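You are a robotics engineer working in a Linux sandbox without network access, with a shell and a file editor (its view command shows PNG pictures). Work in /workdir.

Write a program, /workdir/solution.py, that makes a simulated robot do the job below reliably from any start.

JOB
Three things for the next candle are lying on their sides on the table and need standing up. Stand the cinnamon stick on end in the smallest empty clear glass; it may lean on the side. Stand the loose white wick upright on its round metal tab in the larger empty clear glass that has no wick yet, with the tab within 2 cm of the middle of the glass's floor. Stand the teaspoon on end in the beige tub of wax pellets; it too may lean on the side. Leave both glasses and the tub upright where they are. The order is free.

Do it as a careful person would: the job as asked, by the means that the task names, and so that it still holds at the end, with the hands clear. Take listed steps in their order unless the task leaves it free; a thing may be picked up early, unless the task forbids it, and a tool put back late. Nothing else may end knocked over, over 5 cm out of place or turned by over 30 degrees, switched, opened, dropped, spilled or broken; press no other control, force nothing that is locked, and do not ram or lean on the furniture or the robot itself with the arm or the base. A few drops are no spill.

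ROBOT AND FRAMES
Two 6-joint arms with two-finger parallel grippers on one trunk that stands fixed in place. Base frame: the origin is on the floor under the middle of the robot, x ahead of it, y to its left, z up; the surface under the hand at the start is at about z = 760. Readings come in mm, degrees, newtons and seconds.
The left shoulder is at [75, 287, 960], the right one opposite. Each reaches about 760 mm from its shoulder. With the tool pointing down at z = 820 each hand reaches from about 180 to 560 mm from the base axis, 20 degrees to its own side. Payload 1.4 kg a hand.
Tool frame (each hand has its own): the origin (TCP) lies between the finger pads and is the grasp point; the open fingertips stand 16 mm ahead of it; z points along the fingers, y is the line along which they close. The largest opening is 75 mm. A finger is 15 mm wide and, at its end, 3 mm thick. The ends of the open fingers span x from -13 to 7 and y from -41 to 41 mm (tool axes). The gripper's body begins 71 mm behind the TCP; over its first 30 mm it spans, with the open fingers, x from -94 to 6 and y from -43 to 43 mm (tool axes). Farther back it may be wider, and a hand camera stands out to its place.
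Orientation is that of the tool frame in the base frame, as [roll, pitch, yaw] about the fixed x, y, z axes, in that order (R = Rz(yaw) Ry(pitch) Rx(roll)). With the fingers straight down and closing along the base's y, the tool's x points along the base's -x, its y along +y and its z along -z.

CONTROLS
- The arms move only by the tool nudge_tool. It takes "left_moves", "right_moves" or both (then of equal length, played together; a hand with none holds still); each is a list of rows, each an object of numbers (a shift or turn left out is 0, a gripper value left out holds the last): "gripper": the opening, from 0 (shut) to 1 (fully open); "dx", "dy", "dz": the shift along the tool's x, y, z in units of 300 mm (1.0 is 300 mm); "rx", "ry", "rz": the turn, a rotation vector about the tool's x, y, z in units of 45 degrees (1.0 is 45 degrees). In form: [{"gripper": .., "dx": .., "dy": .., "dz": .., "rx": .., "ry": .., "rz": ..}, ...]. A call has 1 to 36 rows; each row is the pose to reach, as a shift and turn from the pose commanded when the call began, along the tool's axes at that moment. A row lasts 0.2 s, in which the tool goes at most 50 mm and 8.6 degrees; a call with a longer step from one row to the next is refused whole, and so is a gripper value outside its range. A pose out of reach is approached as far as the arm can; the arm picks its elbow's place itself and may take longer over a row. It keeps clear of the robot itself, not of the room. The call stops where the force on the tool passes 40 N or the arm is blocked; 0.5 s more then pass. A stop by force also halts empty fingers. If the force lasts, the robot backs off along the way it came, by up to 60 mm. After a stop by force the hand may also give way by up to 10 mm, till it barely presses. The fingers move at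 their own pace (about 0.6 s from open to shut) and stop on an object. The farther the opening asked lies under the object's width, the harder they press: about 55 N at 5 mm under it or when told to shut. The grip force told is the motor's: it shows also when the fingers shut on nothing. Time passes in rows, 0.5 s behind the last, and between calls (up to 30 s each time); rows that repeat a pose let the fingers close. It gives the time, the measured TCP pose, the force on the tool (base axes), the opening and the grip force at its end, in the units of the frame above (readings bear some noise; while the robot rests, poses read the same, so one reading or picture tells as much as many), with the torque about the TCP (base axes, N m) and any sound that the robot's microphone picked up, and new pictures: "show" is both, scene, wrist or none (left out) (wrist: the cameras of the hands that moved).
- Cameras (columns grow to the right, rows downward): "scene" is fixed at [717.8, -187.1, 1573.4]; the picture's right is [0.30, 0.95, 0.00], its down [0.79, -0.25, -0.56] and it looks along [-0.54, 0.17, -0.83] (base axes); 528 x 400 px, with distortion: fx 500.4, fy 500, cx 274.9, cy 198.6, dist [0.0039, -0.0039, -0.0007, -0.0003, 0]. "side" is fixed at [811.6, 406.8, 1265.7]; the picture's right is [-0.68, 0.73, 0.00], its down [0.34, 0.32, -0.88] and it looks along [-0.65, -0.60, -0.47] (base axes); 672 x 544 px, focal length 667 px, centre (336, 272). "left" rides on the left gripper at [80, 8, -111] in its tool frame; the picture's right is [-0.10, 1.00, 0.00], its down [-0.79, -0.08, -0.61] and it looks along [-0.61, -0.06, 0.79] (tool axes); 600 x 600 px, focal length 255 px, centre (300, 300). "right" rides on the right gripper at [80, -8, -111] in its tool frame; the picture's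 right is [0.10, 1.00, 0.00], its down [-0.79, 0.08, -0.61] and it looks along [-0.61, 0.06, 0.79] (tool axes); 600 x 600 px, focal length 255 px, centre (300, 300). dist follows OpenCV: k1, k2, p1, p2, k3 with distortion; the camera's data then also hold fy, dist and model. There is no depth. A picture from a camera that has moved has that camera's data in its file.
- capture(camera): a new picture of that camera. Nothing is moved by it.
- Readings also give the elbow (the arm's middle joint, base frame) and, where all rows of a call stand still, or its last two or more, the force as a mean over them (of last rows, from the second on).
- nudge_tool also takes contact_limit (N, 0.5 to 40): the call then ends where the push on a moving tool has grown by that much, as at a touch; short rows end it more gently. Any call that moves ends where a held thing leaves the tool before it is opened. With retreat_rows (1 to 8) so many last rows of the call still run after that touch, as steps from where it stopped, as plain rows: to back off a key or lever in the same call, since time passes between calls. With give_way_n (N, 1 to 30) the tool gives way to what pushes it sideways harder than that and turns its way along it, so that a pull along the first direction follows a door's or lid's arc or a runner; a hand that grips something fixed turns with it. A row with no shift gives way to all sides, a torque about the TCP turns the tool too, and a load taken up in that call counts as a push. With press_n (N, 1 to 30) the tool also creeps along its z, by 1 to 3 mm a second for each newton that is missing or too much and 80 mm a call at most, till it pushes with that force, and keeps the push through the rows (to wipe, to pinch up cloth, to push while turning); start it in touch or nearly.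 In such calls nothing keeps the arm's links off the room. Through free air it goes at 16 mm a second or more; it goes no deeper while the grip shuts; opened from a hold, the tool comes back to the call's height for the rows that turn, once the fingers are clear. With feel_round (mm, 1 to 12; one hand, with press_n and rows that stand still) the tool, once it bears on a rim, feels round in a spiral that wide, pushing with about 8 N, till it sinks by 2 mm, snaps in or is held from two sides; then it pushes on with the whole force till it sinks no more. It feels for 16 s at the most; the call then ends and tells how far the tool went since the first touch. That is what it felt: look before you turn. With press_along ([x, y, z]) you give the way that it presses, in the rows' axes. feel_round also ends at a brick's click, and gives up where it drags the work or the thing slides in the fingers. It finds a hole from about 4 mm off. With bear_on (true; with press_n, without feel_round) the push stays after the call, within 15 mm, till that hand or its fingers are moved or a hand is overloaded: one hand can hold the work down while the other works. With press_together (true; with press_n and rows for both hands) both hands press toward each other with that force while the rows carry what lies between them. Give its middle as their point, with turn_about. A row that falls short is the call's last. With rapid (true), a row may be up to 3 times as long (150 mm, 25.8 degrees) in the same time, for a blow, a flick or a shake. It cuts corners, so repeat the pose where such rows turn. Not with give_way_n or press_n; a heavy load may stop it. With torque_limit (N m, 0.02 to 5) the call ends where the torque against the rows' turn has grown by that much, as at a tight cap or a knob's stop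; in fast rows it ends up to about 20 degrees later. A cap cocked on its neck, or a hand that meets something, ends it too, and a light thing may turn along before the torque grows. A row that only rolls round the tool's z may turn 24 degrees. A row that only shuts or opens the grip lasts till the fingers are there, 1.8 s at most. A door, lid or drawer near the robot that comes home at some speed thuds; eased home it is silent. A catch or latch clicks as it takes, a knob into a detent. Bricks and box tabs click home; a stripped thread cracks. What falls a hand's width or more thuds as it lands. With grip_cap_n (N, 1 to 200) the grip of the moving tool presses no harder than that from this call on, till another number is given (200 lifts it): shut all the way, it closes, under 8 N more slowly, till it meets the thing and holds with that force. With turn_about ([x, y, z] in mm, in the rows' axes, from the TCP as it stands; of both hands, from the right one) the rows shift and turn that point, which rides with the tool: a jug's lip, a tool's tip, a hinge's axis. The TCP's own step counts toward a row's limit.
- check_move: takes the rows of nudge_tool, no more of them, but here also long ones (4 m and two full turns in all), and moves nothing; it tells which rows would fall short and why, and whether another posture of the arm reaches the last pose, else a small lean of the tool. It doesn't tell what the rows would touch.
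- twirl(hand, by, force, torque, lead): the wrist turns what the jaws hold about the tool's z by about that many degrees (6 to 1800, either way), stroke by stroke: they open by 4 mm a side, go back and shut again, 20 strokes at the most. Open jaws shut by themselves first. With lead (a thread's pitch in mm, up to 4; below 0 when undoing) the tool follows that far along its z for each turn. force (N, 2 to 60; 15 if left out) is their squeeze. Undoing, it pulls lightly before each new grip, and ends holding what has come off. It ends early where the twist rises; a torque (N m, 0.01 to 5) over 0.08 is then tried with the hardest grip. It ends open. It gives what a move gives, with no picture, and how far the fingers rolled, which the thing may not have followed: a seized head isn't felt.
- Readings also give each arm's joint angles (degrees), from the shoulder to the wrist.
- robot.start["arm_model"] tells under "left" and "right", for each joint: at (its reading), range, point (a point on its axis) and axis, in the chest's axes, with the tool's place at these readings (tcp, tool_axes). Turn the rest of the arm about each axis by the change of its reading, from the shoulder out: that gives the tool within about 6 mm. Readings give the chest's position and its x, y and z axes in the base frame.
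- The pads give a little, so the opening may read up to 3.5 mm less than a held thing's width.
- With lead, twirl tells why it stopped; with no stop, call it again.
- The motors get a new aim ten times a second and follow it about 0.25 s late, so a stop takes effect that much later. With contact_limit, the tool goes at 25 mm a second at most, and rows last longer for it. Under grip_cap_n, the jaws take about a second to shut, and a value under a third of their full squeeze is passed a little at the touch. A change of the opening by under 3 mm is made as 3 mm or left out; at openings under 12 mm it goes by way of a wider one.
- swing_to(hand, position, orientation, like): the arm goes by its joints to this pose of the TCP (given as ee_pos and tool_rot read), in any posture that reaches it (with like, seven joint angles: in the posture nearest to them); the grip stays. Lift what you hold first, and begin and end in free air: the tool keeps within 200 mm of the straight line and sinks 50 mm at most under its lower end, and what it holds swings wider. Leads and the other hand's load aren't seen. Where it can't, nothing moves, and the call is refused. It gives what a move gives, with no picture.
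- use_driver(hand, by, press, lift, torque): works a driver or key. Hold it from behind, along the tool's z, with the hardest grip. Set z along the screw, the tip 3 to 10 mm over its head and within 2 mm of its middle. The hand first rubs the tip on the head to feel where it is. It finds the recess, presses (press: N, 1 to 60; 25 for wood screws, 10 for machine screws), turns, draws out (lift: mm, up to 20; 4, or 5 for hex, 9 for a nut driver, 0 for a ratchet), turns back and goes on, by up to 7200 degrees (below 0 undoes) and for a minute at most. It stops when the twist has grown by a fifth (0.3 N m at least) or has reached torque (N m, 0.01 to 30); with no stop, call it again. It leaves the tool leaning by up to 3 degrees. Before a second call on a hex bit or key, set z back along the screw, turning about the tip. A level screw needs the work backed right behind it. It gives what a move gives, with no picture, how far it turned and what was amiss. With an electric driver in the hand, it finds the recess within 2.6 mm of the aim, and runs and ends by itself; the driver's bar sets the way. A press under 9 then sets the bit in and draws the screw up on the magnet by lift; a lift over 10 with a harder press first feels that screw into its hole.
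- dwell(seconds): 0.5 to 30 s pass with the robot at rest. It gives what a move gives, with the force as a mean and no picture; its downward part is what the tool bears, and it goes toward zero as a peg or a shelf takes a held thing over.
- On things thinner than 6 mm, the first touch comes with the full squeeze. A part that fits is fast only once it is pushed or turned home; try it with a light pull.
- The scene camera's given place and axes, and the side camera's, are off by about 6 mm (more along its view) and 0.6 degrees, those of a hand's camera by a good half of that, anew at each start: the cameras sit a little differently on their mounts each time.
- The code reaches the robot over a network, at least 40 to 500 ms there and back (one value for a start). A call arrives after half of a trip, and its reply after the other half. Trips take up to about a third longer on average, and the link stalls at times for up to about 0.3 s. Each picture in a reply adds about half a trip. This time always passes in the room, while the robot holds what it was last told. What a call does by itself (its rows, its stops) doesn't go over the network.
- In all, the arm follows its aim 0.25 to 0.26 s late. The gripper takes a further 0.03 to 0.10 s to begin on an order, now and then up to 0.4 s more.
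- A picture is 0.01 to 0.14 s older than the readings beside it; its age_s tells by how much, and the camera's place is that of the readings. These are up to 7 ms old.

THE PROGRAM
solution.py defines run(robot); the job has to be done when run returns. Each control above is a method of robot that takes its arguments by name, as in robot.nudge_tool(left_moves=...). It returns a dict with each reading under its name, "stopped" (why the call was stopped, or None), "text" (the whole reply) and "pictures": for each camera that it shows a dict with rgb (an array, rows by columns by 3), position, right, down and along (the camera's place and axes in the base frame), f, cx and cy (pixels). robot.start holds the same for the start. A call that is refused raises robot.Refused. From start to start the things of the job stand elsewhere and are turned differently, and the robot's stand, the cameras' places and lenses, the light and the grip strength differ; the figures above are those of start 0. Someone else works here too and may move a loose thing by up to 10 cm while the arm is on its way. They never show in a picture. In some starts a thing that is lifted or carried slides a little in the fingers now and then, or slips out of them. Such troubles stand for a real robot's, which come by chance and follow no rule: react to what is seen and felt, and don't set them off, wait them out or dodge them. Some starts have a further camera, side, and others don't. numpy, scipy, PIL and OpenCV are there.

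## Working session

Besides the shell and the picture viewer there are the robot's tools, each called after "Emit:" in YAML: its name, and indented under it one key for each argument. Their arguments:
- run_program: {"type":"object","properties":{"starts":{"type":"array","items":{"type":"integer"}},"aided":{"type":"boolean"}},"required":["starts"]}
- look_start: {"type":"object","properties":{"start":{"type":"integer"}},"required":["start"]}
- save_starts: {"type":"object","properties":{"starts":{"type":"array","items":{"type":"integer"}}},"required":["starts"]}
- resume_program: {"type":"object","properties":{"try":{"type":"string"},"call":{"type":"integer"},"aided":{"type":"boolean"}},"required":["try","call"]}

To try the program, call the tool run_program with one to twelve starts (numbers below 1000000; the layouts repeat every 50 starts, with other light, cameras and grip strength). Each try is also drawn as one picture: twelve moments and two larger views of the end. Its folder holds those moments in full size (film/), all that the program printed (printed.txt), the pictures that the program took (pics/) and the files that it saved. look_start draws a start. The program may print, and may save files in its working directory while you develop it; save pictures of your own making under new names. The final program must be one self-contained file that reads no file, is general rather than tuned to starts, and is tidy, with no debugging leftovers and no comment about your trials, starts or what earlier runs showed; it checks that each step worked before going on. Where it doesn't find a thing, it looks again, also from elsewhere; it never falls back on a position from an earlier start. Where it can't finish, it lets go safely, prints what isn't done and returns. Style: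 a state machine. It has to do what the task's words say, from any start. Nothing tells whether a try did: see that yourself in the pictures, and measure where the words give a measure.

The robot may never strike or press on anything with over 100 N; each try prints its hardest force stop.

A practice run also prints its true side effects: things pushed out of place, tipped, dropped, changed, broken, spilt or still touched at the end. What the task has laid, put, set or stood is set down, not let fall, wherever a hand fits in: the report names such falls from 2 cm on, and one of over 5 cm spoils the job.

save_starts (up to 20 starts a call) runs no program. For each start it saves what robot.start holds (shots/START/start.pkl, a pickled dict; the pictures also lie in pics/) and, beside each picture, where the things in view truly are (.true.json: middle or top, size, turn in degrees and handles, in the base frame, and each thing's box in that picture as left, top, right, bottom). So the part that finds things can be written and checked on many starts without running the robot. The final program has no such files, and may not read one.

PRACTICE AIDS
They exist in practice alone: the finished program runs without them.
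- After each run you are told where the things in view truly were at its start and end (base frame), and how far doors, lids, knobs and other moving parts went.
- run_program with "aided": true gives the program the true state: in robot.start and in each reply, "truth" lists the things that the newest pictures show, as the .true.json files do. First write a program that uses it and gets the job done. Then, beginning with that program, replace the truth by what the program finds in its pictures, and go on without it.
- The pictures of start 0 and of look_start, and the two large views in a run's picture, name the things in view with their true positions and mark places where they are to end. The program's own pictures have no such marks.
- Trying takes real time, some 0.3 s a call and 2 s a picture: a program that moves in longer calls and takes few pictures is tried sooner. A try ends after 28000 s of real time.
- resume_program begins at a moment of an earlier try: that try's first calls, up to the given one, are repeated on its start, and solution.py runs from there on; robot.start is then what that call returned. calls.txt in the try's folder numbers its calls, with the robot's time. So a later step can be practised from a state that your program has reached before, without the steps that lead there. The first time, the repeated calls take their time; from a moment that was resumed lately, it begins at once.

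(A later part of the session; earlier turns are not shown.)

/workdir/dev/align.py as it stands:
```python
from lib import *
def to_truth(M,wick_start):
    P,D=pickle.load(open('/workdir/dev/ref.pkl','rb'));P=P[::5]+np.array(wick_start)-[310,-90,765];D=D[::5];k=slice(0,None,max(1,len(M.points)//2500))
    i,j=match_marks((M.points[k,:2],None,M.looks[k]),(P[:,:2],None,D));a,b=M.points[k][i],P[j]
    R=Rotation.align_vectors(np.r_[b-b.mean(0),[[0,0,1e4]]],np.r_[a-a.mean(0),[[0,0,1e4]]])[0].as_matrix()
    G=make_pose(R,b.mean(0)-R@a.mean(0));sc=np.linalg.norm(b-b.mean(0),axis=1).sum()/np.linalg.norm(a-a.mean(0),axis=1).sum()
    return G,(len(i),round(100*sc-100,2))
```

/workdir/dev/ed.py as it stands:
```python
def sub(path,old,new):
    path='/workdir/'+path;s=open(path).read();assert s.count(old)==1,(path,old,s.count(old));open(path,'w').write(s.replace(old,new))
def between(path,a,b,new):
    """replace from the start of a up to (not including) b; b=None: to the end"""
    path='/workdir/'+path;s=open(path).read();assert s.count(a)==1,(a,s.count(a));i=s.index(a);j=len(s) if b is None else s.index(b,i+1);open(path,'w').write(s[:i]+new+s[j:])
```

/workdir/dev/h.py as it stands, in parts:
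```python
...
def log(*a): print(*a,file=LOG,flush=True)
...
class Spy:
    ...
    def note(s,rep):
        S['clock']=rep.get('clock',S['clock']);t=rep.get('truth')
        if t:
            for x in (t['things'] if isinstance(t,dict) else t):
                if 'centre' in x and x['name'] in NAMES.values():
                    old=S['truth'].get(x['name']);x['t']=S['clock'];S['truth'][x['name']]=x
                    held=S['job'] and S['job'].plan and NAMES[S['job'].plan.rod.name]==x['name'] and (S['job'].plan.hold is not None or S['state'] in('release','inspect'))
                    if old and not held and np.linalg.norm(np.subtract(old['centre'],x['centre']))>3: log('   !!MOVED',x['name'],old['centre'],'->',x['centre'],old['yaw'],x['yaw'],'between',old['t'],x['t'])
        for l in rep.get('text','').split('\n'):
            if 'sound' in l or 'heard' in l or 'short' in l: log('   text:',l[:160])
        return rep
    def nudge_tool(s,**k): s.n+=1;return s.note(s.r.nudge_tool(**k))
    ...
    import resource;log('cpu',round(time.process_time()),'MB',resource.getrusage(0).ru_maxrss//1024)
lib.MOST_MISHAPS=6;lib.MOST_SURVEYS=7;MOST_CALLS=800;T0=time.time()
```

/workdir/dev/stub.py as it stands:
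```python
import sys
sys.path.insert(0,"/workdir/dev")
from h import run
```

Emit:
run_program:
  starts: [206,210,211,212,213,214,215,216,217,218]

```text
start 206: the program ran to its end; ended at 703 s after 340 calls; force stops 0; side effects: none; picture: runs/031_start206/film.png
truly, at the start (base frame, mm): cinnamon stick middle [287.0, 113.0, 765.0], turned -175.0 degrees; votive glass top [447.0, 72.0, 767.0], turned 7.0 degrees; tabbed wick middle [310.0, 10.0, 765.0], turned -90.0 degrees; middle of the spare jar's floor top [539.0, -82.0, 767.0], turned 107.0 degrees; teaspoon middle [248.0, 217.0, 767.0], turned 168.0 degrees; wax pellet tub middle [430.0, 210.0, 804.0], turned -90.0 degrees; rosewood chopstick middle [552.0, 216.0, 843.0], turned 77.0 degrees; rose petal middle [479.0, 304.0, 763.0], turned 8.0 degrees; votive glass middle [447.0, 72.0, 791.0], turned 7.0 degrees; rose petal middle [494.0, 318.0, 763.0], turned 6.0 degrees; rose petal middle [512.0, 299.0, 763.0], turned 11.0 degrees; rose petal middle [521.0, 305.0, 763.0], turned -80.0 degrees; amber candle jar middle [559.0, 193.0, 817.0], turned -90.0 degrees; rose petal middle [537.0, 298.0, 763.0], turned -57.0 degrees; spare jar middle [539.0, -82.0, 801.0], turned 107.0 degrees; rose bud middle [601.0, 275.0, 765.0], turned -79.0 degrees
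truly, at the end (base frame, mm): cinnamon stick middle [450.0, 67.0, 809.0], turned -20.0 degrees; votive glass top [447.0, 72.0, 767.0], turned 7.0 degrees; tabbed wick middle [540.0, -85.0, 827.0], turned -48.0 degrees; middle of the spare jar's floor top [539.0, -82.0, 767.0], turned 107.0 degrees; teaspoon middle [436.0, 210.0, 840.0], turned 98.0 degrees; wax pellet tub middle [430.0, 210.0, 804.0], turned -90.0 degrees; rosewood chopstick middle [552.0, 216.0, 843.0], turned 77.0 degrees; rose petal middle [479.0, 304.0, 763.0], turned 8.0 degrees; rose petal middle [494.0, 318.0, 763.0], turned 6.0 degrees; rose petal middle [512.0, 299.0, 763.0], turned 11.0 degrees; rose petal middle [521.0, 305.0, 763.0], turned -80.0 degrees; rose petal middle [537.0, 298.0, 763.0], turned -57.0 degrees; amber candle jar middle [559.0, 193.0, 817.0], turned -90.0 degrees; votive glass middle [447.0, 72.0, 791.0], turned 7.0 degrees; rose petal middle [574.0, 391.0, 763.0], turned -102.0 degrees; rose bud middle [601.0, 275.0, 765.0], turned -79.0 degrees
Done: standing the cinnamon stick in the small glass.
Done: standing the wick in the larger glass.
Done: standing the teaspoon in the tub.

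start 210: the program ran to its end; ended at 563 s after 276 calls; force stops 0; side effects: none; picture: runs/031_start210/film.png
truly, at the start (base frame, mm): cinnamon stick middle [318.0, 38.0, 765.0], turned -104.0 degrees; votive glass top [484.0, -7.0, 767.0], turned -138.0 degrees; tabbed wick middle [360.0, -40.0, 765.0], turned -90.0 degrees; middle of the spare jar's floor top [565.0, -164.0, 767.0], turned -149.0 degrees; teaspoon middle [312.0, 255.0, 767.0], turned 103.0 degrees; wax pellet tub middle [471.0, 142.0, 804.0], turned 86.0 degrees; votive glass middle [484.0, -7.0, 791.0], turned -138.0 degrees; rose petal middle [529.0, 254.0, 763.0], turned 8.0 degrees; rosewood chopstick middle [602.0, 166.0, 843.0], turned 78.0 degrees; rose petal middle [544.0, 268.0, 763.0], turned 6.0 degrees; rose petal middle [562.0, 249.0, 763.0], turned 11.0 degrees; spare jar middle [565.0, -164.0, 801.0], turned -149.0 degrees; rose petal middle [571.0, 255.0, 763.0], turned -80.0 degrees; amber candle jar middle [609.0, 143.0, 817.0], turned -90.0 degrees; rose petal middle [587.0, 248.0, 763.0], turned -57.0 degrees; rose bud middle [651.0, 225.0, 765.0], turned -79.0 degrees
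truly, at the end (base frame, mm): cinnamon stick middle [480.0, -2.0, 805.0], turned -39.0 degrees; votive glass top [485.0, -7.0, 767.0], turned -136.0 degrees; tabbed wick middle [567.0, -163.0, 827.0], turned 11.0 degrees; middle of the spare jar's floor top [565.0, -164.0, 767.0], turned -149.0 degrees; teaspoon middle [477.0, 145.0, 839.0], turned 112.0 degrees; wax tub top [471.0, 142.0, 764.0], turned 86.0 degrees; wax pellet tub middle [471.0, 142.0, 804.0], turned 86.0 degrees; rose petal middle [529.0, 254.0, 763.0], turned 8.0 degrees; rose petal middle [544.0, 268.0, 763.0], turned 6.0 degrees; rosewood chopstick middle [602.0, 166.0, 843.0], turned 78.0 degrees; spare jar middle [565.0, -164.0, 801.0], turned -149.0 degrees; rose petal middle [562.0, 249.0, 763.0], turned 11.0 degrees; rose petal middle [571.0, 255.0, 763.0], turned -80.0 degrees; rose petal middle [587.0, 248.0, 763.0], turned -57.0 degrees; rose petal middle [624.0, 341.0, 763.0], turned -102.0 degrees; amber candle jar middle [609.0, 143.0, 817.0], turned -90.0 degrees
Done: standing the cinnamon stick in the small glass.
Done: standing the wick in the larger glass.
Done: standing the teaspoon in the tub.

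start 211: the program ran to its end; ended at 540 s after 268 calls; force stops 0; side effects: none; picture: runs/031_start211/film.png
truly, at the start (base frame, mm): cinnamon stick middle [280.0, 90.0, 765.0], turned -90.0 degrees; votive glass top [474.0, 1.0, 767.0], turned -77.0 degrees; tabbed wick middle [310.0, 10.0, 765.0], turned -90.0 degrees; middle of the spare jar's floor top [553.0, -94.0, 767.0], turned 76.0 degrees; teaspoon middle [265.0, 244.0, 767.0], turned 116.0 degrees; wax pellet tub middle [430.0, 210.0, 804.0], turned -90.0 degrees; votive glass middle [474.0, 1.0, 791.0], turned -77.0 degrees; rosewood chopstick middle [552.0, 216.0, 843.0], turned 77.0 degrees; rose petal middle [479.0, 304.0, 763.0], turned 8.0 degrees; amber candle jar middle [559.0, 193.0, 817.0], turned -90.0 degrees; rose petal middle [494.0, 318.0, 763.0], turned 6.0 degrees; spare jar middle [553.0, -94.0, 801.0], turned 76.0 degrees; rose petal middle [512.0, 299.0, 763.0], turned 11.0 degrees; rose petal middle [537.0, 298.0, 763.0], turned -57.0 degrees; rose bud middle [601.0, 275.0, 765.0], turned -79.0 degrees; rose bud middle [610.0, 262.0, 765.0], turned -78.0 degrees
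truly, at the end (base frame, mm): cinnamon stick middle [478.0, -6.0, 809.0], turned 130.0 degrees; votive glass top [475.0, 0.0, 767.0], turned -78.0 degrees; tabbed wick middle [554.0, -100.0, 827.0], turned -21.0 degrees; middle of the spare jar's floor top [553.0, -94.0, 767.0], turned 76.0 degrees; teaspoon middle [437.0, 210.0, 838.0], turned 135.0 degrees; wax pellet tub middle [430.0, 210.0, 804.0], turned -90.0 degrees; rosewood chopstick middle [552.0, 216.0, 843.0], turned 77.0 degrees; rose petal middle [479.0, 304.0, 763.0], turned 8.0 degrees; rose petal middle [494.0, 318.0, 763.0], turned 6.0 degrees; rose petal middle [512.0, 299.0, 763.0], turned 11.0 degrees; rose petal middle [537.0, 298.0, 763.0], turned -57.0 degrees; amber candle jar middle [559.0, 193.0, 817.0], turned -90.0 degrees; rose petal middle [574.0, 391.0, 763.0], turned -102.0 degrees; rose bud middle [601.0, 275.0, 765.0], turned -79.0 degrees; rose bud middle [606.0, 285.0, 766.0], turned 105.0 degrees; spare jar middle [553.0, -94.0, 801.0], turned 76.0 degrees
Done: standing the cinnamon stick in the small glass.
Done: standing the wick in the larger glass.
Done: standing the teaspoon in the tub.

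start 212: the program ran to its end; ended at 439 s after 251 calls; force stops 0; side effects: none; picture: runs/031_start212/film.png
truly, at the start (base frame, mm): cinnamon stick middle [280.0, -10.0, 765.0], turned -90.0 degrees; votive glass top [463.0, -40.0, 767.0], turned -121.0 degrees; tabbed wick middle [310.0, -90.0, 765.0], turned -90.0 degrees; middle of the spare jar's floor top [373.0, -132.0, 767.0], turned -4.0 degrees; teaspoon middle [280.0, 210.0, 767.0], turned -68.0 degrees; spare jar middle [373.0, -132.0, 801.0], turned -4.0 degrees; wax pellet tub middle [430.0, 110.0, 804.0], turned -90.0 degrees; votive glass middle [463.0, -40.0, 791.0], turned -121.0 degrees; rosewood chopstick middle [552.0, 116.0, 843.0], turned 77.0 degrees; rose petal middle [479.0, 204.0, 763.0], turned 8.0 degrees; rose petal middle [494.0, 218.0, 763.0], turned 6.0 degrees; rose petal middle [512.0, 199.0, 763.0], turned 11.0 degrees; rose petal middle [521.0, 205.0, 763.0], turned -80.0 degrees; amber candle jar middle [559.0, 93.0, 817.0], turned -90.0 degrees; rose petal middle [537.0, 198.0, 763.0], turned -57.0 degrees; rose bud middle [601.0, 175.0, 765.0], turned -79.0 degrees
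truly, at the end (base frame, mm): cinnamon stick middle [456.0, -32.0, 807.0], turned -45.0 degrees; votive glass top [463.0, -40.0, 767.0], turned -121.0 degrees; tabbed wick middle [374.0, -132.0, 827.0], turned 61.0 degrees; middle of the spare jar's floor top [373.0, -132.0, 767.0], turned -4.0 degrees; teaspoon middle [432.0, 112.0, 838.0], turned 126.0 degrees; spare jar middle [373.0, -132.0, 801.0], turned -4.0 degrees; wax pellet tub middle [428.0, 115.0, 804.0], turned -93.0 degrees; rose petal middle [479.0, 204.0, 763.0], turned 8.0 degrees; rose petal middle [494.0, 218.0, 763.0], turned 6.0 degrees; rose petal middle [512.0, 199.0, 763.0], turned 11.0 degrees; rose petal middle [521.0, 205.0, 763.0], turned -80.0 degrees; rosewood chopstick middle [552.0, 116.0, 843.0], turned 77.0 degrees; rose petal middle [537.0, 198.0, 763.0], turned -57.0 degrees; rose petal middle [574.0, 291.0, 763.0], turned -102.0 degrees; star anise middle [594.0, 309.0, 765.0], turned -102.0 degrees; star anise middle [604.0, 293.0, 768.0], turned -59.0 degrees
Done: standing the cinnamon stick in the small glass.
Done: standing the wick in the larger glass.
Done: standing the teaspoon in the tub.

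start 213: the program ran to its end; ended at 483 s after 267 calls; force stops 0; side effects: none; picture: runs/031_start213/film.png
truly, at the start (base frame, mm): cinnamon stick middle [330.0, 40.0, 765.0], turned -90.0 degrees; votive glass top [480.0, -48.0, 767.0], turned -86.0 degrees; tabbed wick middle [360.0, -40.0, 765.0], turned -90.0 degrees; middle of the spare jar's floor top [556.0, -188.0, 767.0], turned -116.0 degrees; teaspoon middle [362.0, 216.0, 767.0], turned -89.0 degrees; wax pellet tub middle [480.0, 160.0, 804.0], turned -90.0 degrees; votive glass middle [480.0, -48.0, 791.0], turned -86.0 degrees; rosewood chopstick middle [602.0, 166.0, 843.0], turned 77.0 degrees; rose petal middle [529.0, 254.0, 763.0], turned 8.0 degrees; spare jar middle [556.0, -188.0, 801.0], turned -116.0 degrees; rose petal middle [544.0, 268.0, 763.0], turned 6.0 degrees; rose petal middle [565.0, 241.0, 763.0], turned -119.0 degrees; rose petal middle [562.0, 249.0, 763.0], turned 11.0 degrees; amber candle jar middle [609.0, 143.0, 817.0], turned -90.0 degrees; rose petal middle [587.0, 248.0, 763.0], turned -57.0 degrees; rose bud middle [651.0, 224.0, 765.0], turned -79.0 degrees
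truly, at the end (base frame, mm): cinnamon stick middle [482.0, -52.0, 809.0], turned 120.0 degrees; votive glass top [480.0, -48.0, 767.0], turned -86.0 degrees; tabbed wick middle [562.0, -191.0, 827.0], turned 28.0 degrees; middle of the spare jar's floor top [556.0, -188.0, 767.0], turned -116.0 degrees; teaspoon middle [484.0, 157.0, 840.0], turned 135.0 degrees; wax tub top [480.0, 160.0, 764.0], turned -90.0 degrees; wax pellet tub middle [480.0, 160.0, 804.0], turned -90.0 degrees; spare jar middle [556.0, -188.0, 801.0], turned -116.0 degrees; rose petal middle [529.0, 254.0, 763.0], turned 8.0 degrees; rose petal middle [544.0, 268.0, 763.0], turned 6.0 degrees; rosewood chopstick middle [602.0, 166.0, 843.0], turned 77.0 degrees; rose petal middle [562.0, 249.0, 763.0], turned 11.0 degrees; rose petal middle [565.0, 241.0, 763.0], turned -119.0 degrees; rose petal middle [587.0, 248.0, 763.0], turned -57.0 degrees; votive glass middle [480.0, -48.0, 791.0], turned -86.0 degrees; rose petal middle [624.0, 341.0, 763.0], turned -102.0 degrees
Done: standing the cinnamon stick in the small glass.
Done: standing the wick in the larger glass.
Done: standing the teaspoon in the tub.

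start 214: the program ran to its end; ended at 730 s after 388 calls; force stops 0; side effects: none; picture: runs/031_start214/film.png
truly, at the start (base frame, mm): cinnamon stick middle [330.0, 40.0, 765.0], turned -90.0 degrees; votive glass top [536.0, -45.0, 767.0], turned -146.0 degrees; tabbed wick middle [360.0, -40.0, 765.0], turned -90.0 degrees; middle of the spare jar's floor top [485.0, -181.0, 767.0], turned -6.0 degrees; teaspoon middle [353.0, 255.0, 767.0], turned -108.0 degrees; spare jar middle [485.0, -181.0, 801.0], turned -6.0 degrees; votive glass middle [536.0, -45.0, 791.0], turned -146.0 degrees; wax pellet tub middle [480.0, 160.0, 804.0], turned -90.0 degrees; rosewood chopstick middle [602.0, 166.0, 843.0], turned 77.0 degrees; rose petal middle [529.0, 254.0, 763.0], turned 8.0 degrees; right table drawer middle [442.0, 100.0, 648.0], slid to 0.0 (shut 0.0, open 320.0); rose petal middle [544.0, 268.0, 763.0], turned 6.0 degrees; rose petal middle [562.0, 249.0, 763.0], turned 11.0 degrees; amber candle jar middle [609.0, 143.0, 817.0], turned -90.0 degrees; rose petal middle [571.0, 255.0, 763.0], turned -80.0 degrees
truly, at the end (base frame, mm): cinnamon stick middle [542.0, -50.0, 809.0], turned 140.0 degrees; votive glass top [536.0, -45.0, 767.0], turned -146.0 degrees; tabbed wick middle [487.0, -180.0, 827.0], turned 31.0 degrees; middle of the spare jar's floor top [485.0, -181.0, 767.0], turned -6.0 degrees; teaspoon middle [486.0, 157.0, 838.0], turned 111.0 degrees; spare jar middle [485.0, -181.0, 801.0], turned -6.0 degrees; wax pellet tub middle [480.0, 160.0, 804.0], turned -90.0 degrees; rose petal middle [529.0, 254.0, 763.0], turned 8.0 degrees; rose petal middle [544.0, 268.0, 763.0], turned 6.0 degrees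; rosewood chopstick middle [602.0, 166.0, 843.0], turned 77.0 degrees; rose petal middle [557.0, 264.0, 762.0], turned -170.0 degrees; rose petal middle [562.0, 249.0, 763.0], turned 11.0 degrees; rose petal middle [565.0, 263.0, 762.0], turned -54.0 degrees; rose petal middle [565.0, 241.0, 763.0], turned -119.0 degrees; rose petal middle [571.0, 255.0, 763.0], turned -80.0 degrees; rose petal middle [587.0, 248.0, 763.0], turned -57.0 degrees
truly, parts that move: right table drawer slides from 0 (shut) to 320 (open) mm: 0 at the start, 0 to 0 on the way, 0 at the end
Trouble: the left arm stopped in row 7 (left hand): the held thing left the tool; the commanded pose is now the measured one
Done: standing the cinnamon stick in the small glass.
Done: standing the wick in the larger glass.
Done: standing the teaspoon in the tub.

start 215: the program ran to its end; ended at 719 s after 423 calls; force stops 0; side effects: none; picture: runs/031_start215/film.png
truly, at the start (base frame, mm): cinnamon stick middle [380.0, 90.0, 765.0], turned -90.0 degrees; votive glass top [521.0, 32.0, 767.0], turned 141.0 degrees; tabbed wick middle [410.0, 10.0, 765.0], turned -90.0 degrees; middle of the spare jar's floor top [511.0, -183.0, 767.0], turned -131.0 degrees; teaspoon middle [316.0, 314.0, 767.0], turned 70.0 degrees; wax pellet tub middle [530.0, 210.0, 804.0], turned -90.0 degrees; votive glass middle [521.0, 32.0, 791.0], turned 141.0 degrees; spare jar middle [511.0, -183.0, 801.0], turned -131.0 degrees; rose petal middle [579.0, 304.0, 763.0], turned 8.0 degrees; rosewood chopstick middle [652.0, 216.0, 843.0], turned 77.0 degrees; rose petal middle [594.0, 317.0, 763.0], turned 6.0 degrees; rose petal middle [612.0, 299.0, 763.0], turned 11.0 degrees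; rose petal middle [621.0, 304.0, 763.0], turned -80.0 degrees; right table drawer middle [492.0, 150.0, 648.0], slid to 0.0 (shut 0.0, open 320.0); rose petal middle [637.0, 298.0, 763.0], turned -57.0 degrees; amber candle jar middle [659.0, 193.0, 817.0], turned -90.0 degrees
truly, at the end (base frame, mm): cinnamon stick middle [526.0, 29.0, 809.0], turned -60.0 degrees; votive glass top [521.0, 31.0, 767.0], turned 141.0 degrees; tabbed wick middle [514.0, -187.0, 827.0], turned -51.0 degrees; middle of the spare jar's floor top [511.0, -183.0, 767.0], turned -131.0 degrees; teaspoon middle [535.0, 206.0, 840.0], turned 104.0 degrees; wax tub top [530.0, 210.0, 764.0], turned -90.0 degrees; spare jar middle [511.0, -183.0, 801.0], turned -131.0 degrees; wax pellet tub middle [530.0, 210.0, 804.0], turned -90.0 degrees; rose petal middle [579.0, 304.0, 763.0], turned 8.0 degrees; rosewood chopstick middle [652.0, 216.0, 843.0], turned 77.0 degrees; rose petal middle [594.0, 317.0, 763.0], turned 6.0 degrees; rose petal middle [612.0, 299.0, 763.0], turned 11.0 degrees; rose petal middle [621.0, 304.0, 763.0], turned -80.0 degrees; rose petal middle [637.0, 298.0, 763.0], turned -57.0 degrees; votive glass middle [521.0, 31.0, 791.0], turned 141.0 degrees; amber candle jar middle [659.0, 193.0, 817.0], turned -90.0 degrees
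truly, parts that move: right table drawer slides from 0 (shut) to 320 (open) mm: 0 at the start, 0 to 0 on the way, 0 at the end
Done: standing the cinnamon stick in the small glass.
Done: standing the wick in the larger glass.
Done: standing the teaspoon in the tub.

start 216: the program ran to its end; ended at 562 s after 275 calls; force stops 0; side effects: none; picture: runs/031_start216/film.png
truly, at the start (base frame, mm): cinnamon stick middle [330.0, 40.0, 765.0], turned -90.0 degrees; votive glass top [475.0, 35.0, 767.0], turned 137.0 degrees; tabbed wick middle [360.0, -40.0, 765.0], turned -90.0 degrees; middle of the spare jar's floor top [618.0, -81.0, 767.0], turned -90.0 degrees; teaspoon middle [330.0, 179.0, 767.0], turned 83.0 degrees; votive glass middle [475.0, 35.0, 791.0], turned 137.0 degrees; wax pellet tub middle [478.0, 168.0, 804.0], turned -90.0 degrees; spare jar middle [618.0, -81.0, 801.0], turned -90.0 degrees; rosewood chopstick middle [602.0, 166.0, 843.0], turned 77.0 degrees; rose petal middle [529.0, 254.0, 763.0], turned 8.0 degrees; rose petal middle [544.0, 268.0, 763.0], turned 6.0 degrees; rose petal middle [562.0, 249.0, 763.0], turned 11.0 degrees; rose petal middle [571.0, 255.0, 763.0], turned -80.0 degrees; amber candle jar middle [609.0, 143.0, 817.0], turned -90.0 degrees; rose petal middle [587.0, 248.0, 763.0], turned -57.0 degrees
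truly, at the end (base frame, mm): cinnamon stick middle [472.0, 41.0, 805.0], turned -58.0 degrees; votive glass top [476.0, 34.0, 767.0], turned 137.0 degrees; tabbed wick middle [625.0, -81.0, 827.0], turned 33.0 degrees; middle of the spare jar's floor top [618.0, -81.0, 767.0], turned -90.0 degrees; teaspoon middle [485.0, 170.0, 839.0], turned 111.0 degrees; wax pellet tub middle [478.0, 168.0, 804.0], turned -90.0 degrees; rose petal middle [529.0, 254.0, 763.0], turned 8.0 degrees; rose petal middle [544.0, 268.0, 763.0], turned 6.0 degrees; rosewood chopstick middle [602.0, 166.0, 843.0], turned 77.0 degrees; rose petal middle [562.0, 249.0, 763.0], turned 11.0 degrees; rose petal middle [571.0, 255.0, 763.0], turned -80.0 degrees; rose petal middle [587.0, 248.0, 763.0], turned -57.0 degrees; rose petal middle [624.0, 341.0, 763.0], turned -102.0 degrees; amber candle jar middle [609.0, 143.0, 817.0], turned -90.0 degrees; votive glass middle [476.0, 34.0, 791.0], turned 137.0 degrees; rose petal middle [621.0, 207.0, 762.0], turned 7.0 degrees
Done: standing the cinnamon stick in the small glass.
Done: standing the wick in the larger glass.
Done: standing the teaspoon in the tub.

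start 217: the program ran to its end; ended at 2006 s after 897 calls; force stops 0; side effects: none; picture: runs/031_start217/film.png
truly, at the start (base frame, mm): cinnamon stick middle [380.0, 40.0, 765.0], turned -90.0 degrees; votive glass top [578.0, -10.0, 767.0], turned 40.0 degrees; tabbed wick middle [410.0, -40.0, 765.0], turned -90.0 degrees; middle of the spare jar's floor top [675.0, -109.0, 767.0], turned 99.0 degrees; teaspoon middle [376.0, 170.0, 767.0], turned 169.0 degrees; wax pellet tub middle [530.0, 160.0, 804.0], turned -90.0 degrees; rose petal middle [579.0, 254.0, 763.0], turned 8.0 degrees; votive glass middle [578.0, -10.0, 791.0], turned 40.0 degrees; rosewood chopstick middle [652.0, 166.0, 843.0], turned 77.0 degrees; rose petal middle [594.0, 267.0, 763.0], turned 6.0 degrees; rose petal middle [612.0, 249.0, 763.0], turned 11.0 degrees; right table drawer middle [492.0, 100.0, 648.0], slid to 0.0 (shut 0.0, open 320.0); rose petal middle [621.0, 254.0, 763.0], turned -80.0 degrees; amber candle jar middle [659.0, 143.0, 817.0], turned -90.0 degrees; rose petal middle [637.0, 248.0, 763.0], turned -57.0 degrees
truly, at the end (base frame, mm): cinnamon stick middle [570.0, -5.0, 807.0], turned -35.0 degrees; votive glass top [578.0, -10.0, 767.0], turned 40.0 degrees; tabbed wick middle [678.0, -110.0, 827.0], turned 17.0 degrees; middle of the spare jar's floor top [675.0, -109.0, 767.0], turned 99.0 degrees; teaspoon middle [534.0, 159.0, 838.0], turned 103.0 degrees; wax tub top [530.0, 160.0, 764.0], turned -90.0 degrees; wax pellet tub middle [530.0, 160.0, 804.0], turned -90.0 degrees; rose petal middle [579.0, 254.0, 763.0], turned 8.0 degrees; rose petal middle [594.0, 267.0, 763.0], turned 6.0 degrees; rose petal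 middle [612.0, 249.0, 763.0], turned 11.0 degrees; rosewood chopstick middle [652.0, 166.0, 843.0], turned 77.0 degrees; rose petal middle [621.0, 254.0, 763.0], turned -80.0 degrees; rose petal middle [637.0, 248.0, 763.0], turned -57.0 degrees; rose petal middle [674.0, 341.0, 763.0], turned -102.0 degrees; amber candle jar middle [659.0, 143.0, 817.0], turned -90.0 degrees; rose petal middle [671.0, 207.0, 762.0], turned 7.0 degrees
truly, parts that move: right table drawer slides from 0 (shut) to 320 (open) mm: 0 at the start, 0 to 0 on the way, 0 at the end
Trouble: the right arm stopped in row 12 (right hand): the held thing left the tool; the commanded pose is now the measured one
Trouble: the right arm stopped in row 12 (right hand): the held thing left the tool; the commanded pose is now the measured one
Trouble: the right arm stopped in row 11 (right hand): the held thing left the tool; the commanded pose is now the measured one
Trouble: the right arm stopped in row 17 (right hand): the held thing left the tool; the commanded pose is now the measured one
Trouble: the left arm stopped in row 12 (left hand): the held thing left the tool; the commanded pose is now the measured one
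Trouble: the left arm stopped in row 13 (left hand): the held thing left the tool; the commanded pose is now the measured one
Done: standing the cinnamon stick in the small glass.
Done: standing the wick in the larger glass.
Done: standing the teaspoon in the tub.

start 218: the program ran to its end; ended at 1231 s after 538 calls; force stops 0; side effects: none; picture: runs/031_start218/film.png
truly, at the start (base frame, mm): cinnamon stick middle [311.0, -18.0, 765.0], turned -68.0 degrees; votive glass top [474.0, -12.0, 767.0], turned 50.0 degrees; tabbed wick middle [360.0, -40.0, 765.0], turned -90.0 degrees; middle of the spare jar's floor top [610.0, -111.0, 767.0], turned -98.0 degrees; teaspoon middle [326.0, 173.0, 767.0], turned -51.0 degrees; wax pellet tub middle [480.0, 160.0, 804.0], turned -90.0 degrees; votive glass middle [474.0, -12.0, 791.0], turned 50.0 degrees; rosewood chopstick middle [602.0, 166.0, 843.0], turned 78.0 degrees; rose petal middle [529.0, 254.0, 763.0], turned 8.0 degrees; spare jar middle [610.0, -111.0, 801.0], turned -98.0 degrees; rose petal middle [562.0, 249.0, 763.0], turned 11.0 degrees; amber candle jar middle [609.0, 143.0, 817.0], turned -90.0 degrees; rose petal middle [571.0, 255.0, 763.0], turned -80.0 degrees; rose petal middle [587.0, 248.0, 763.0], turned -57.0 degrees; rose bud middle [651.0, 225.0, 765.0], turned -79.0 degrees; rose bud middle [660.0, 212.0, 765.0], turned -78.0 degrees
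truly, at the end (base frame, mm): cinnamon stick middle [476.0, -11.0, 809.0], turned 104.0 degrees; votive glass top [474.0, -12.0, 767.0], turned 50.0 degrees; tabbed wick middle [615.0, -114.0, 827.0], turned 70.0 degrees; middle of the spare jar's floor top [610.0, -111.0, 767.0], turned -98.0 degrees; teaspoon middle [486.0, 157.0, 839.0], turned 100.0 degrees; wax tub top [480.0, 160.0, 764.0], turned -90.0 degrees; wax pellet tub middle [480.0, 160.0, 804.0], turned -90.0 degrees; rose petal middle [529.0, 254.0, 763.0], turned 8.0 degrees; rose petal middle [544.0, 268.0, 763.0], turned 6.0 degrees; rosewood chopstick middle [602.0, 166.0, 843.0], turned 78.0 degrees; rose petal middle [557.0, 264.0, 762.0], turned -170.0 degrees; rose petal middle [562.0, 249.0, 763.0], turned 11.0 degrees; rose petal middle [565.0, 264.0, 762.0], turned -54.0 degrees; rose petal middle [571.0, 255.0, 763.0], turned -80.0 degrees; rose petal middle [587.0, 248.0, 763.0], turned -57.0 degrees; rose petal middle [624.0, 341.0, 763.0], turned -102.0 degrees
Trouble: the left arm stopped in row 6 (left hand): the held thing left the tool; the commanded pose is now the measured one
Trouble: the left arm stopped in row 7 (left hand): the held thing left the tool; the commanded pose is now the measured one
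Done: standing the cinnamon stick in the small glass.
Done: standing the wick in the larger glass.
Done: standing the teaspoon in the tub.
```

```bash
cd /workdir; cmp solution.py dev/solution_031.py && echo same; ls runs/031_start217 runs/031_start217/film; for s in 214 217 218; do echo == $s; grep -n -i "left the tool" runs/031_start$s/calls.txt | cut -c1-170; done; head -3 runs/031_start217/calls.txt | cut -c1-250
```

```text
same
runs/031_start217:
calls.txt
film
film.png
pics
printed.txt
solution.py

runs/031_start217/film:
00_0s.png
01_56s.png
02_129s.png
03_203s.png
04_331s.png
05_460s.png
06_716s.png
07_961s.png
08_1182s.png
09_1460s.png
10_1704s.png
11_2006s.png
== 214
== 217
== 218
1 5.6 s nudge_tool
2 7.9 s nudge_tool
3 13.9 s nudge_tool
```

View /workdir/runs/031_start217/film.png

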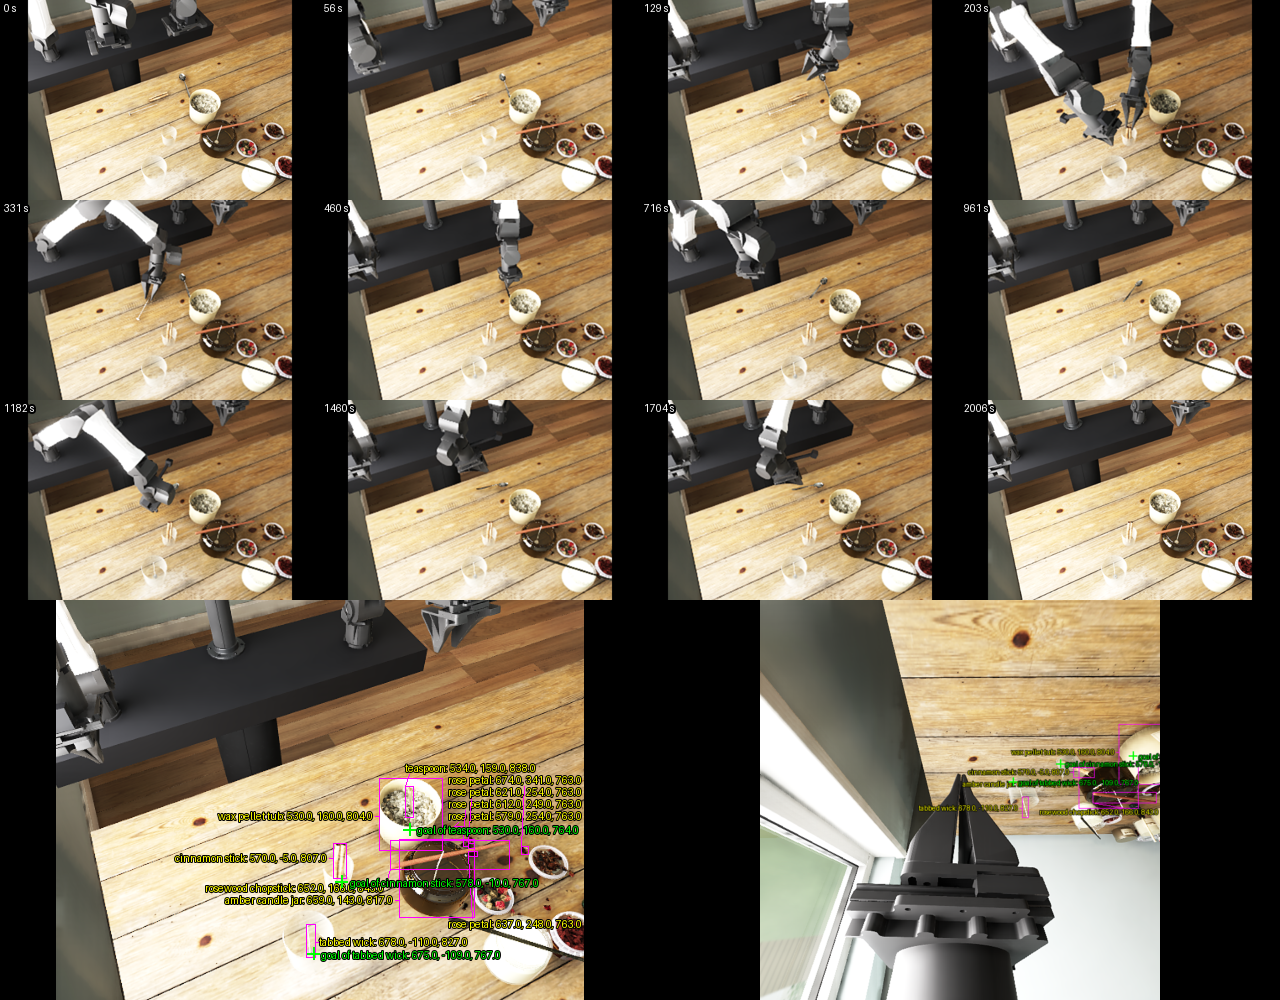

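```bash
cd /workdir/dev; python - <<'E'
from ed import *
sub('dev/h.py','''        for l in rep.get('text','').split('\\n'):
''','''        p=S['job'] and S['job'].plan
        if p and p.rod.flat and S['state'] in('level','grasp','lay','carry','recover') and p.arm.name+'_width' in rep:
            x=S['truth']['teaspoon'];n=p.arm.name
            log(f"   G {S['state']} t{S['clock']:.1f} w{rep[n+'_width']} F{rep[n+'_grasp_force']} z{rep[n+'_ee_pos'][2]} spoon",*([x['centre'],x['tilt'],x['yaw'],x['foot_top_z']] if x['t']==S['clock'] else []))
        for l in rep.get('text','').split('\\n'):
''')
sub('dev/h.py','lib.MOST_MISHAPS=6;lib.MOST_SURVEYS=7;MOST_CALLS=800','lib.MOST_MISHAPS=8;lib.MOST_SURVEYS=9;MOST_CALLS=1000')
E
cd ..; cp dev/stub.py solution.py
```

```text
(no output)
```

Emit:
run_program:
  starts: [217,218,136]
  aided: true

```text
start 217: the program ran to its end; ended at 1171 s after 545 calls; force stops 0; side effects: none; picture: runs/032_start217/film.png
truly, at the start (base frame, mm): cinnamon stick middle [380.0, 40.0, 765.0], turned -90.0 degrees; votive glass top [578.0, -10.0, 767.0], turned 40.0 degrees; tabbed wick middle [410.0, -40.0, 765.0], turned -90.0 degrees; middle of the spare jar's floor top [675.0, -109.0, 767.0], turned 99.0 degrees; teaspoon middle [376.0, 170.0, 767.0], turned 169.0 degrees; wax pellet tub middle [530.0, 160.0, 804.0], turned -90.0 degrees; rose petal middle [579.0, 254.0, 763.0], turned 8.0 degrees; votive glass middle [578.0, -10.0, 791.0], turned 40.0 degrees; rosewood chopstick middle [652.0, 166.0, 843.0], turned 77.0 degrees; rose petal middle [594.0, 267.0, 763.0], turned 6.0 degrees; rose petal middle [612.0, 249.0, 763.0], turned 11.0 degrees; right table drawer middle [492.0, 100.0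, 648.0], slid to 0.0 (shut 0.0, open 320.0); rose petal middle [621.0, 254.0, 763.0], turned -80.0 degrees; amber candle jar middle [659.0, 143.0, 817.0], turned -90.0 degrees; rose petal middle [637.0, 248.0, 763.0], turned -57.0 degrees
truly, at the end (base frame, mm): cinnamon stick middle [569.0, -4.0, 807.0], turned -35.0 degrees; votive glass top [578.0, -10.0, 767.0], turned 40.0 degrees; tabbed wick middle [680.0, -109.0, 827.0], turned 60.0 degrees; middle of the spare jar's floor top [675.0, -109.0, 767.0], turned 99.0 degrees; teaspoon middle [533.0, 157.0, 837.0], turned -25.0 degrees; wax tub top [530.0, 160.0, 764.0], turned -90.0 degrees; wax pellet tub middle [530.0, 160.0, 804.0], turned -90.0 degrees; rose petal middle [579.0, 254.0, 763.0], turned 8.0 degrees; rose petal middle [594.0, 267.0, 763.0], turned 6.0 degrees; rose petal middle [612.0, 249.0, 763.0], turned 11.0 degrees; rosewood chopstick middle [652.0, 166.0, 843.0], turned 77.0 degrees; rose petal middle [621.0, 254.0, 763.0], turned -80.0 degrees; rose petal middle [637.0, 248.0, 763.0], turned -57.0 degrees; rose petal middle [674.0, 341.0, 763.0], turned -102.0 degrees; amber candle jar middle [659.0, 143.0, 817.0], turned -90.0 degrees; rose petal middle [671.0, 207.0, 762.0], turned 7.0 degrees
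truly, parts that move: right table drawer slides from 0 (shut) to 320 (open) mm: 0 at the start, 0 to 0 on the way, 0 at the end
Trouble: the right arm stopped in row 7 (right hand): the held thing left the tool; the commanded pose is now the measured one
Trouble: the right arm stopped in row 13 (right hand): the held thing left the tool; the commanded pose is now the measured one
Done: standing the cinnamon stick in the small glass.
Done: standing the wick in the larger glass.
Done: standing the teaspoon in the tub.

start 218: the program ran to its end; ended at 709 s after 324 calls; force stops 0; side effects: none; picture: runs/032_start218/film.png
truly, at the start (base frame, mm): cinnamon stick middle [311.0, -18.0, 765.0], turned -68.0 degrees; votive glass top [474.0, -12.0, 767.0], turned 50.0 degrees; tabbed wick middle [360.0, -40.0, 765.0], turned -90.0 degrees; middle of the spare jar's floor top [610.0, -111.0, 767.0], turned -98.0 degrees; teaspoon middle [326.0, 173.0, 767.0], turned -51.0 degrees; wax pellet tub middle [480.0, 160.0, 804.0], turned -90.0 degrees; votive glass middle [474.0, -12.0, 791.0], turned 50.0 degrees; rosewood chopstick middle [602.0, 166.0, 843.0], turned 78.0 degrees; rose petal middle [529.0, 254.0, 763.0], turned 8.0 degrees; spare jar middle [610.0, -111.0, 801.0], turned -98.0 degrees; rose petal middle [562.0, 249.0, 763.0], turned 11.0 degrees; amber candle jar middle [609.0, 143.0, 817.0], turned -90.0 degrees; rose petal middle [571.0, 255.0, 763.0], turned -80.0 degrees; rose petal middle [587.0, 248.0, 763.0], turned -57.0 degrees; rose bud middle [651.0, 225.0, 765.0], turned -79.0 degrees; rose bud middle [660.0, 212.0, 765.0], turned -78.0 degrees
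truly, at the end (base frame, mm): cinnamon stick middle [477.0, -12.0, 809.0], turned 100.0 degrees; votive glass top [474.0, -12.0, 767.0], turned 50.0 degrees; tabbed wick middle [616.0, -113.0, 827.0], turned 44.0 degrees; middle of the spare jar's floor top [610.0, -111.0, 767.0], turned -98.0 degrees; teaspoon middle [486.0, 158.0, 839.0], turned 141.0 degrees; wax tub top [480.0, 160.0, 764.0], turned -90.0 degrees; wax pellet tub middle [480.0, 160.0, 804.0], turned -90.0 degrees; rose petal middle [529.0, 254.0, 763.0], turned 8.0 degrees; rose petal middle [544.0, 268.0, 763.0], turned 6.0 degrees; rosewood chopstick middle [602.0, 166.0, 843.0], turned 78.0 degrees; rose petal middle [557.0, 264.0, 762.0], turned -170.0 degrees; rose petal middle [562.0, 249.0, 763.0], turned 11.0 degrees; rose petal middle [565.0, 264.0, 762.0], turned -54.0 degrees; rose petal middle [571.0, 255.0, 763.0], turned -80.0 degrees; rose petal middle [587.0, 248.0, 763.0], turned -57.0 degrees; rose petal middle [624.0, 341.0, 763.0], turned -102.0 degrees
Done: standing the cinnamon stick in the small glass.
Done: standing the wick in the larger glass.
Done: standing the teaspoon in the tub.

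start 136: the program ran to its end; ended at 757 s after 435 calls; force stops 0; side effects: none; picture: runs/032_start136/film.png
truly, at the start (base frame, mm): cinnamon stick middle [283.0, 56.0, 765.0], turned 171.0 degrees; votive glass top [454.0, 13.0, 767.0], turned -158.0 degrees; tabbed wick middle [310.0, -40.0, 765.0], turned -90.0 degrees; middle of the spare jar's floor top [422.0, -200.0, 767.0], turned 28.0 degrees; teaspoon middle [272.0, 234.0, 767.0], turned 158.0 degrees; wax pellet tub middle [430.0, 160.0, 804.0], turned -90.0 degrees; votive glass middle [454.0, 13.0, 791.0], turned -158.0 degrees; spare jar middle [422.0, -200.0, 801.0], turned 28.0 degrees; rosewood chopstick middle [552.0, 166.0, 843.0], turned 77.0 degrees; rose petal middle [479.0, 254.0, 763.0], turned 8.0 degrees; rose petal middle [494.0, 268.0, 763.0], turned 6.0 degrees; rose petal middle [515.0, 241.0, 763.0], turned -119.0 degrees; rose petal middle [512.0, 249.0, 763.0], turned 11.0 degrees; rose petal middle [507.0, 264.0, 762.0], turned -170.0 degrees; amber candle jar middle [559.0, 143.0, 817.0], turned -90.0 degrees; rose petal middle [521.0, 255.0, 763.0], turned -80.0 degrees
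truly, at the end (base frame, mm): cinnamon stick middle [455.0, 12.0, 809.0], turned 50.0 degrees; votive glass top [455.0, 13.0, 767.0], turned -158.0 degrees; tabbed wick middle [426.0, -207.0, 827.0], turned -148.0 degrees; middle of the spare jar's floor top [422.0, -200.0, 767.0], turned 28.0 degrees; teaspoon middle [437.0, 158.0, 838.0], turned 134.0 degrees; spare jar middle [422.0, -200.0, 801.0], turned 28.0 degrees; wax pellet tub middle [430.0, 160.0, 804.0], turned -90.0 degrees; rose petal middle [479.0, 254.0, 763.0], turned 8.0 degrees; rosewood chopstick middle [552.0, 166.0, 843.0], turned 77.0 degrees; rose petal middle [494.0, 268.0, 763.0], turned 6.0 degrees; rose petal middle [507.0, 264.0, 762.0], turned -170.0 degrees; rose petal middle [512.0, 249.0, 763.0], turned 11.0 degrees; rose petal middle [515.0, 263.0, 762.0], turned -54.0 degrees; rose petal middle [515.0, 241.0, 763.0], turned -119.0 degrees; rose petal middle [521.0, 255.0, 763.0], turned -80.0 degrees; rose petal middle [537.0, 248.0, 763.0], turned -57.0 degrees
Trouble: the left arm stopped in row 13 (left hand): the held thing left the tool; the commanded pose is now the measured one
Done: standing the cinnamon stick in the small glass.
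Done: standing the wick in the larger glass.
Done: standing the teaspoon in the tub.
```

```bash
cd /workdir; cp dev/solution_031.py solution.py; for s in 217 218 136; do echo == $s; grep -E "^   G|MISHAP|approach teas|touch" runs/032_start$s/log.txt | awk '/approach teas/{print; next} {a[++n]=$0} /^   G grasp/&&$5!~/F0\.|F-0\./{if(!g){print a[n-2]; print a[n-1]}; g=1; if(++k<=3)print; next} /MISHAP/{if(!(a[n-1]~/G grasp/&&a[n-1]!~/F-?0\./))print a[n-1]; print substr($0,1,60)} /G level/{g=0;k=0}' | cut -c1-125 | head -60; done
```

```text
== 217
473s c219 r11m approach teaspoon left lean -24 bearing 0.0 lay [355.0 170.0]
541s c249 r12m approach teaspoon left lean -18 bearing 0.0 lay [355.0 170.0]
602s c278 r14m approach teaspoon left lean -12 bearing 0.0 lay [355.0 170.0]
   G grasp t673.7 w28.2 F0.1 z776.4 spoon [349.0, 168.0, 767.0] 0 167.0 [760.0, 774.0]
   touch -0.4 [8.6 6.4 4.6 1.5 -0.0 -0.1 -0.2 -0.4 -0.1] miss [1.4 -1.1]
   G grasp t676.8 w6.1 F49.6 z776.3 spoon [349.0, 167.0, 767.0] 0 166.0 [760.0, 774.0]
   G grasp t679.0 w6.1 F48.9 z807.0 spoon [340.0, 171.0, 798.0] 2 166.0 [788.0, 807.0]
   G grasp t680.3 w6.1 F49.4 z818.0 spoon [346.0, 168.0, 808.0] 1 166.0 [800.0, 816.0]
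702s c331 r16m approach teaspoon right lean 20 bearing 50.0
   G grasp t773.3 w27.8 F0.1 z784.9 spoon [356.0, 170.0, 767.0] 0 120.0 [760.0, 774.0]
   touch -0.8 [1.4 3.1 3.0 0.0 -0.1 -0.9 -0.8 1.4] miss [0.7 1.4]
   G grasp t776.3 w6.7 F36.9 z785.3 spoon [357.0, 172.0, 767.0] 0 121.0 [760.0, 774.0]
   G grasp t779.0 w0.0 F0.1 z838.7 spoon [355.0, 160.0, 767.0] 0 122.0 [760.0, 774.0]
   MISHAP the right arm stopped in row 7 (right hand): the h
835s c396 r19m approach teaspoon right lean 20 bearing 40.0
   G grasp t926.8 w27.8 F0.3 z781.8 spoon [354.0, 161.0, 767.0] 0 122.0 [760.0, 774.0]
   touch -1.5 [11.1 10.5 7.0 3.2 2.4 0.6 -0.9 -1.1 -1.3 -1.5 -1.3] miss [-0.7 0.6]
   G grasp t929.7 w7.0 F34.0 z782.0 spoon [355.0, 161.0, 767.0] 0 122.0 [760.0, 774.0]
   G grasp t934.0 w0.6 F0.1 z871.1 spoon [413.0, 113.0, 768.0] 176 103.0 [757.0, 779.0]
   MISHAP the right arm stopped in row 13 (right hand): the 
989s c465 r22m approach teaspoon left lean 10 bearing 110.0
   G grasp t1035.4 w7.7 F21.4 z776.0 spoon [412.0, 113.0, 768.0] 176 102.0 [757.0, 779.0]
   G grasp t1039.0 w7.7 F21.7 z866.2 spoon [411.0, 115.0, 857.0] 176 102.0 [847.0, 867.0]
== 218
408s c177 r9m approach teaspoon left lean 6 bearing 0.0 lay [330.0 170.0]
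   G grasp t496.9 w28.1 F0.0 z775.5 spoon [326.0, 173.0, 767.0] 0 -51.0 [760.0, 774.0]
   touch -0.5 [7.7 5.4 3.2 1.1 -0.1 -0.2 -0.4 -0.5 -0.4] miss [-0.4 -0.1]
   G grasp t500.1 w6.5 F39.8 z775.7 spoon [327.0, 174.0, 767.0] 2 -48.0 [760.0, 775.0]
   G grasp t502.3 w6.5 F39.2 z807.1 spoon [322.0, 177.0, 797.0] 3 -48.0 [788.0, 806.0]
   G grasp t503.6 w6.5 F39.9 z817.6 spoon [327.0, 174.0, 808.0] 2 -48.0 [800.0, 816.0]
526s c234 r11m approach teaspoon left lean 20 bearing 320.0
   G grasp t601.5 w27.7 F0.0 z777.3 spoon [330.0, 167.0, 767.0] 5 -91.0 [759.0, 775.0]
   touch -0.1 [8.0 6.1 2.6 0.8 0.3 0.0 -0.1 -0.1 0.1] miss [-0.0 -1.4]
   G grasp t604.7 w6.8 F33.3 z777.1 spoon [332.0, 167.0, 767.0] 2 -90.0 [759.0, 775.0]
   G grasp t608.3 w6.8 F32.4 z874.8 spoon [327.0, 169.0, 855.0] 15 -90.0 [829.0, 880.0]
   G grasp t609.8 w6.8 F33.2 z882.6 spoon [330.0, 168.0, 863.0] 15 -90.0 [837.0, 888.0]
== 136
   touch -0.4 [5.7 6.1 6.0 5.8 5.6 3.5 1.3 -0.2 -0.2 -0.3 -0.4 -0.3] miss [1.1 -1.7]
   MISHAP the left arm stopped in row 13 (left hand): the he
540s c291 r13m approach teaspoon left lean 12 bearing 0.0 lay [280.0 220.0]
   G grasp t597.0 w27.9 F0.0 z782.1 spoon [272.0, 234.0, 767.0] 0 158.0 [760.0, 774.0]
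   touch -1.3 [7.7 6.3 3.7 1.6 -1.2 -1.1 -1.2 -1.3 -1.1] miss [1.0 -0.3]
   G grasp t599.6 w5.1 F24.6 z782.1 spoon [272.0, 234.0, 767.0] 1 158.0 [760.0, 774.0]
   G grasp t601.4 w5.1 F24.3 z815.6 spoon [267.0, 236.0, 800.0] 1 158.0 [792.0, 808.0]
   G grasp t602.3 w5.1 F24.6 z825.4 spoon [270.0, 235.0, 810.0] 1 158.0 [802.0, 818.0]
621s c340 r14m approach teaspoon left lean 20 bearing 320.0
   G grasp t675.2 w28.2 F0.1 z779.0 spoon [277.0, 217.0, 767.0] 5 -105.0 [759.0, 775.0]
   touch -0.4 [6.7 6.3 4.6 2.7 -0.1 -0.3 -0.4 -0.4 -0.4] miss [2.8 0.5]
   G grasp t678.0 w7.2 F27.1 z779.1 spoon [277.0, 217.0, 767.0] 3 -106.0 [759.0, 775.0]
   G grasp t681.2 w7.2 F26.5 z879.5 spoon [275.0, 216.0, 864.0] 5 -106.0 [851.0, 876.0]
   G grasp t682.2 w7.2 F26.3 z886.8 spoon [278.0, 217.0, 871.0] 5 -106.0 [857.0, 885.0]
```

```bash
cd /workdir; cmp solution.py dev/solution_031.py && echo same
```

```text
same
```

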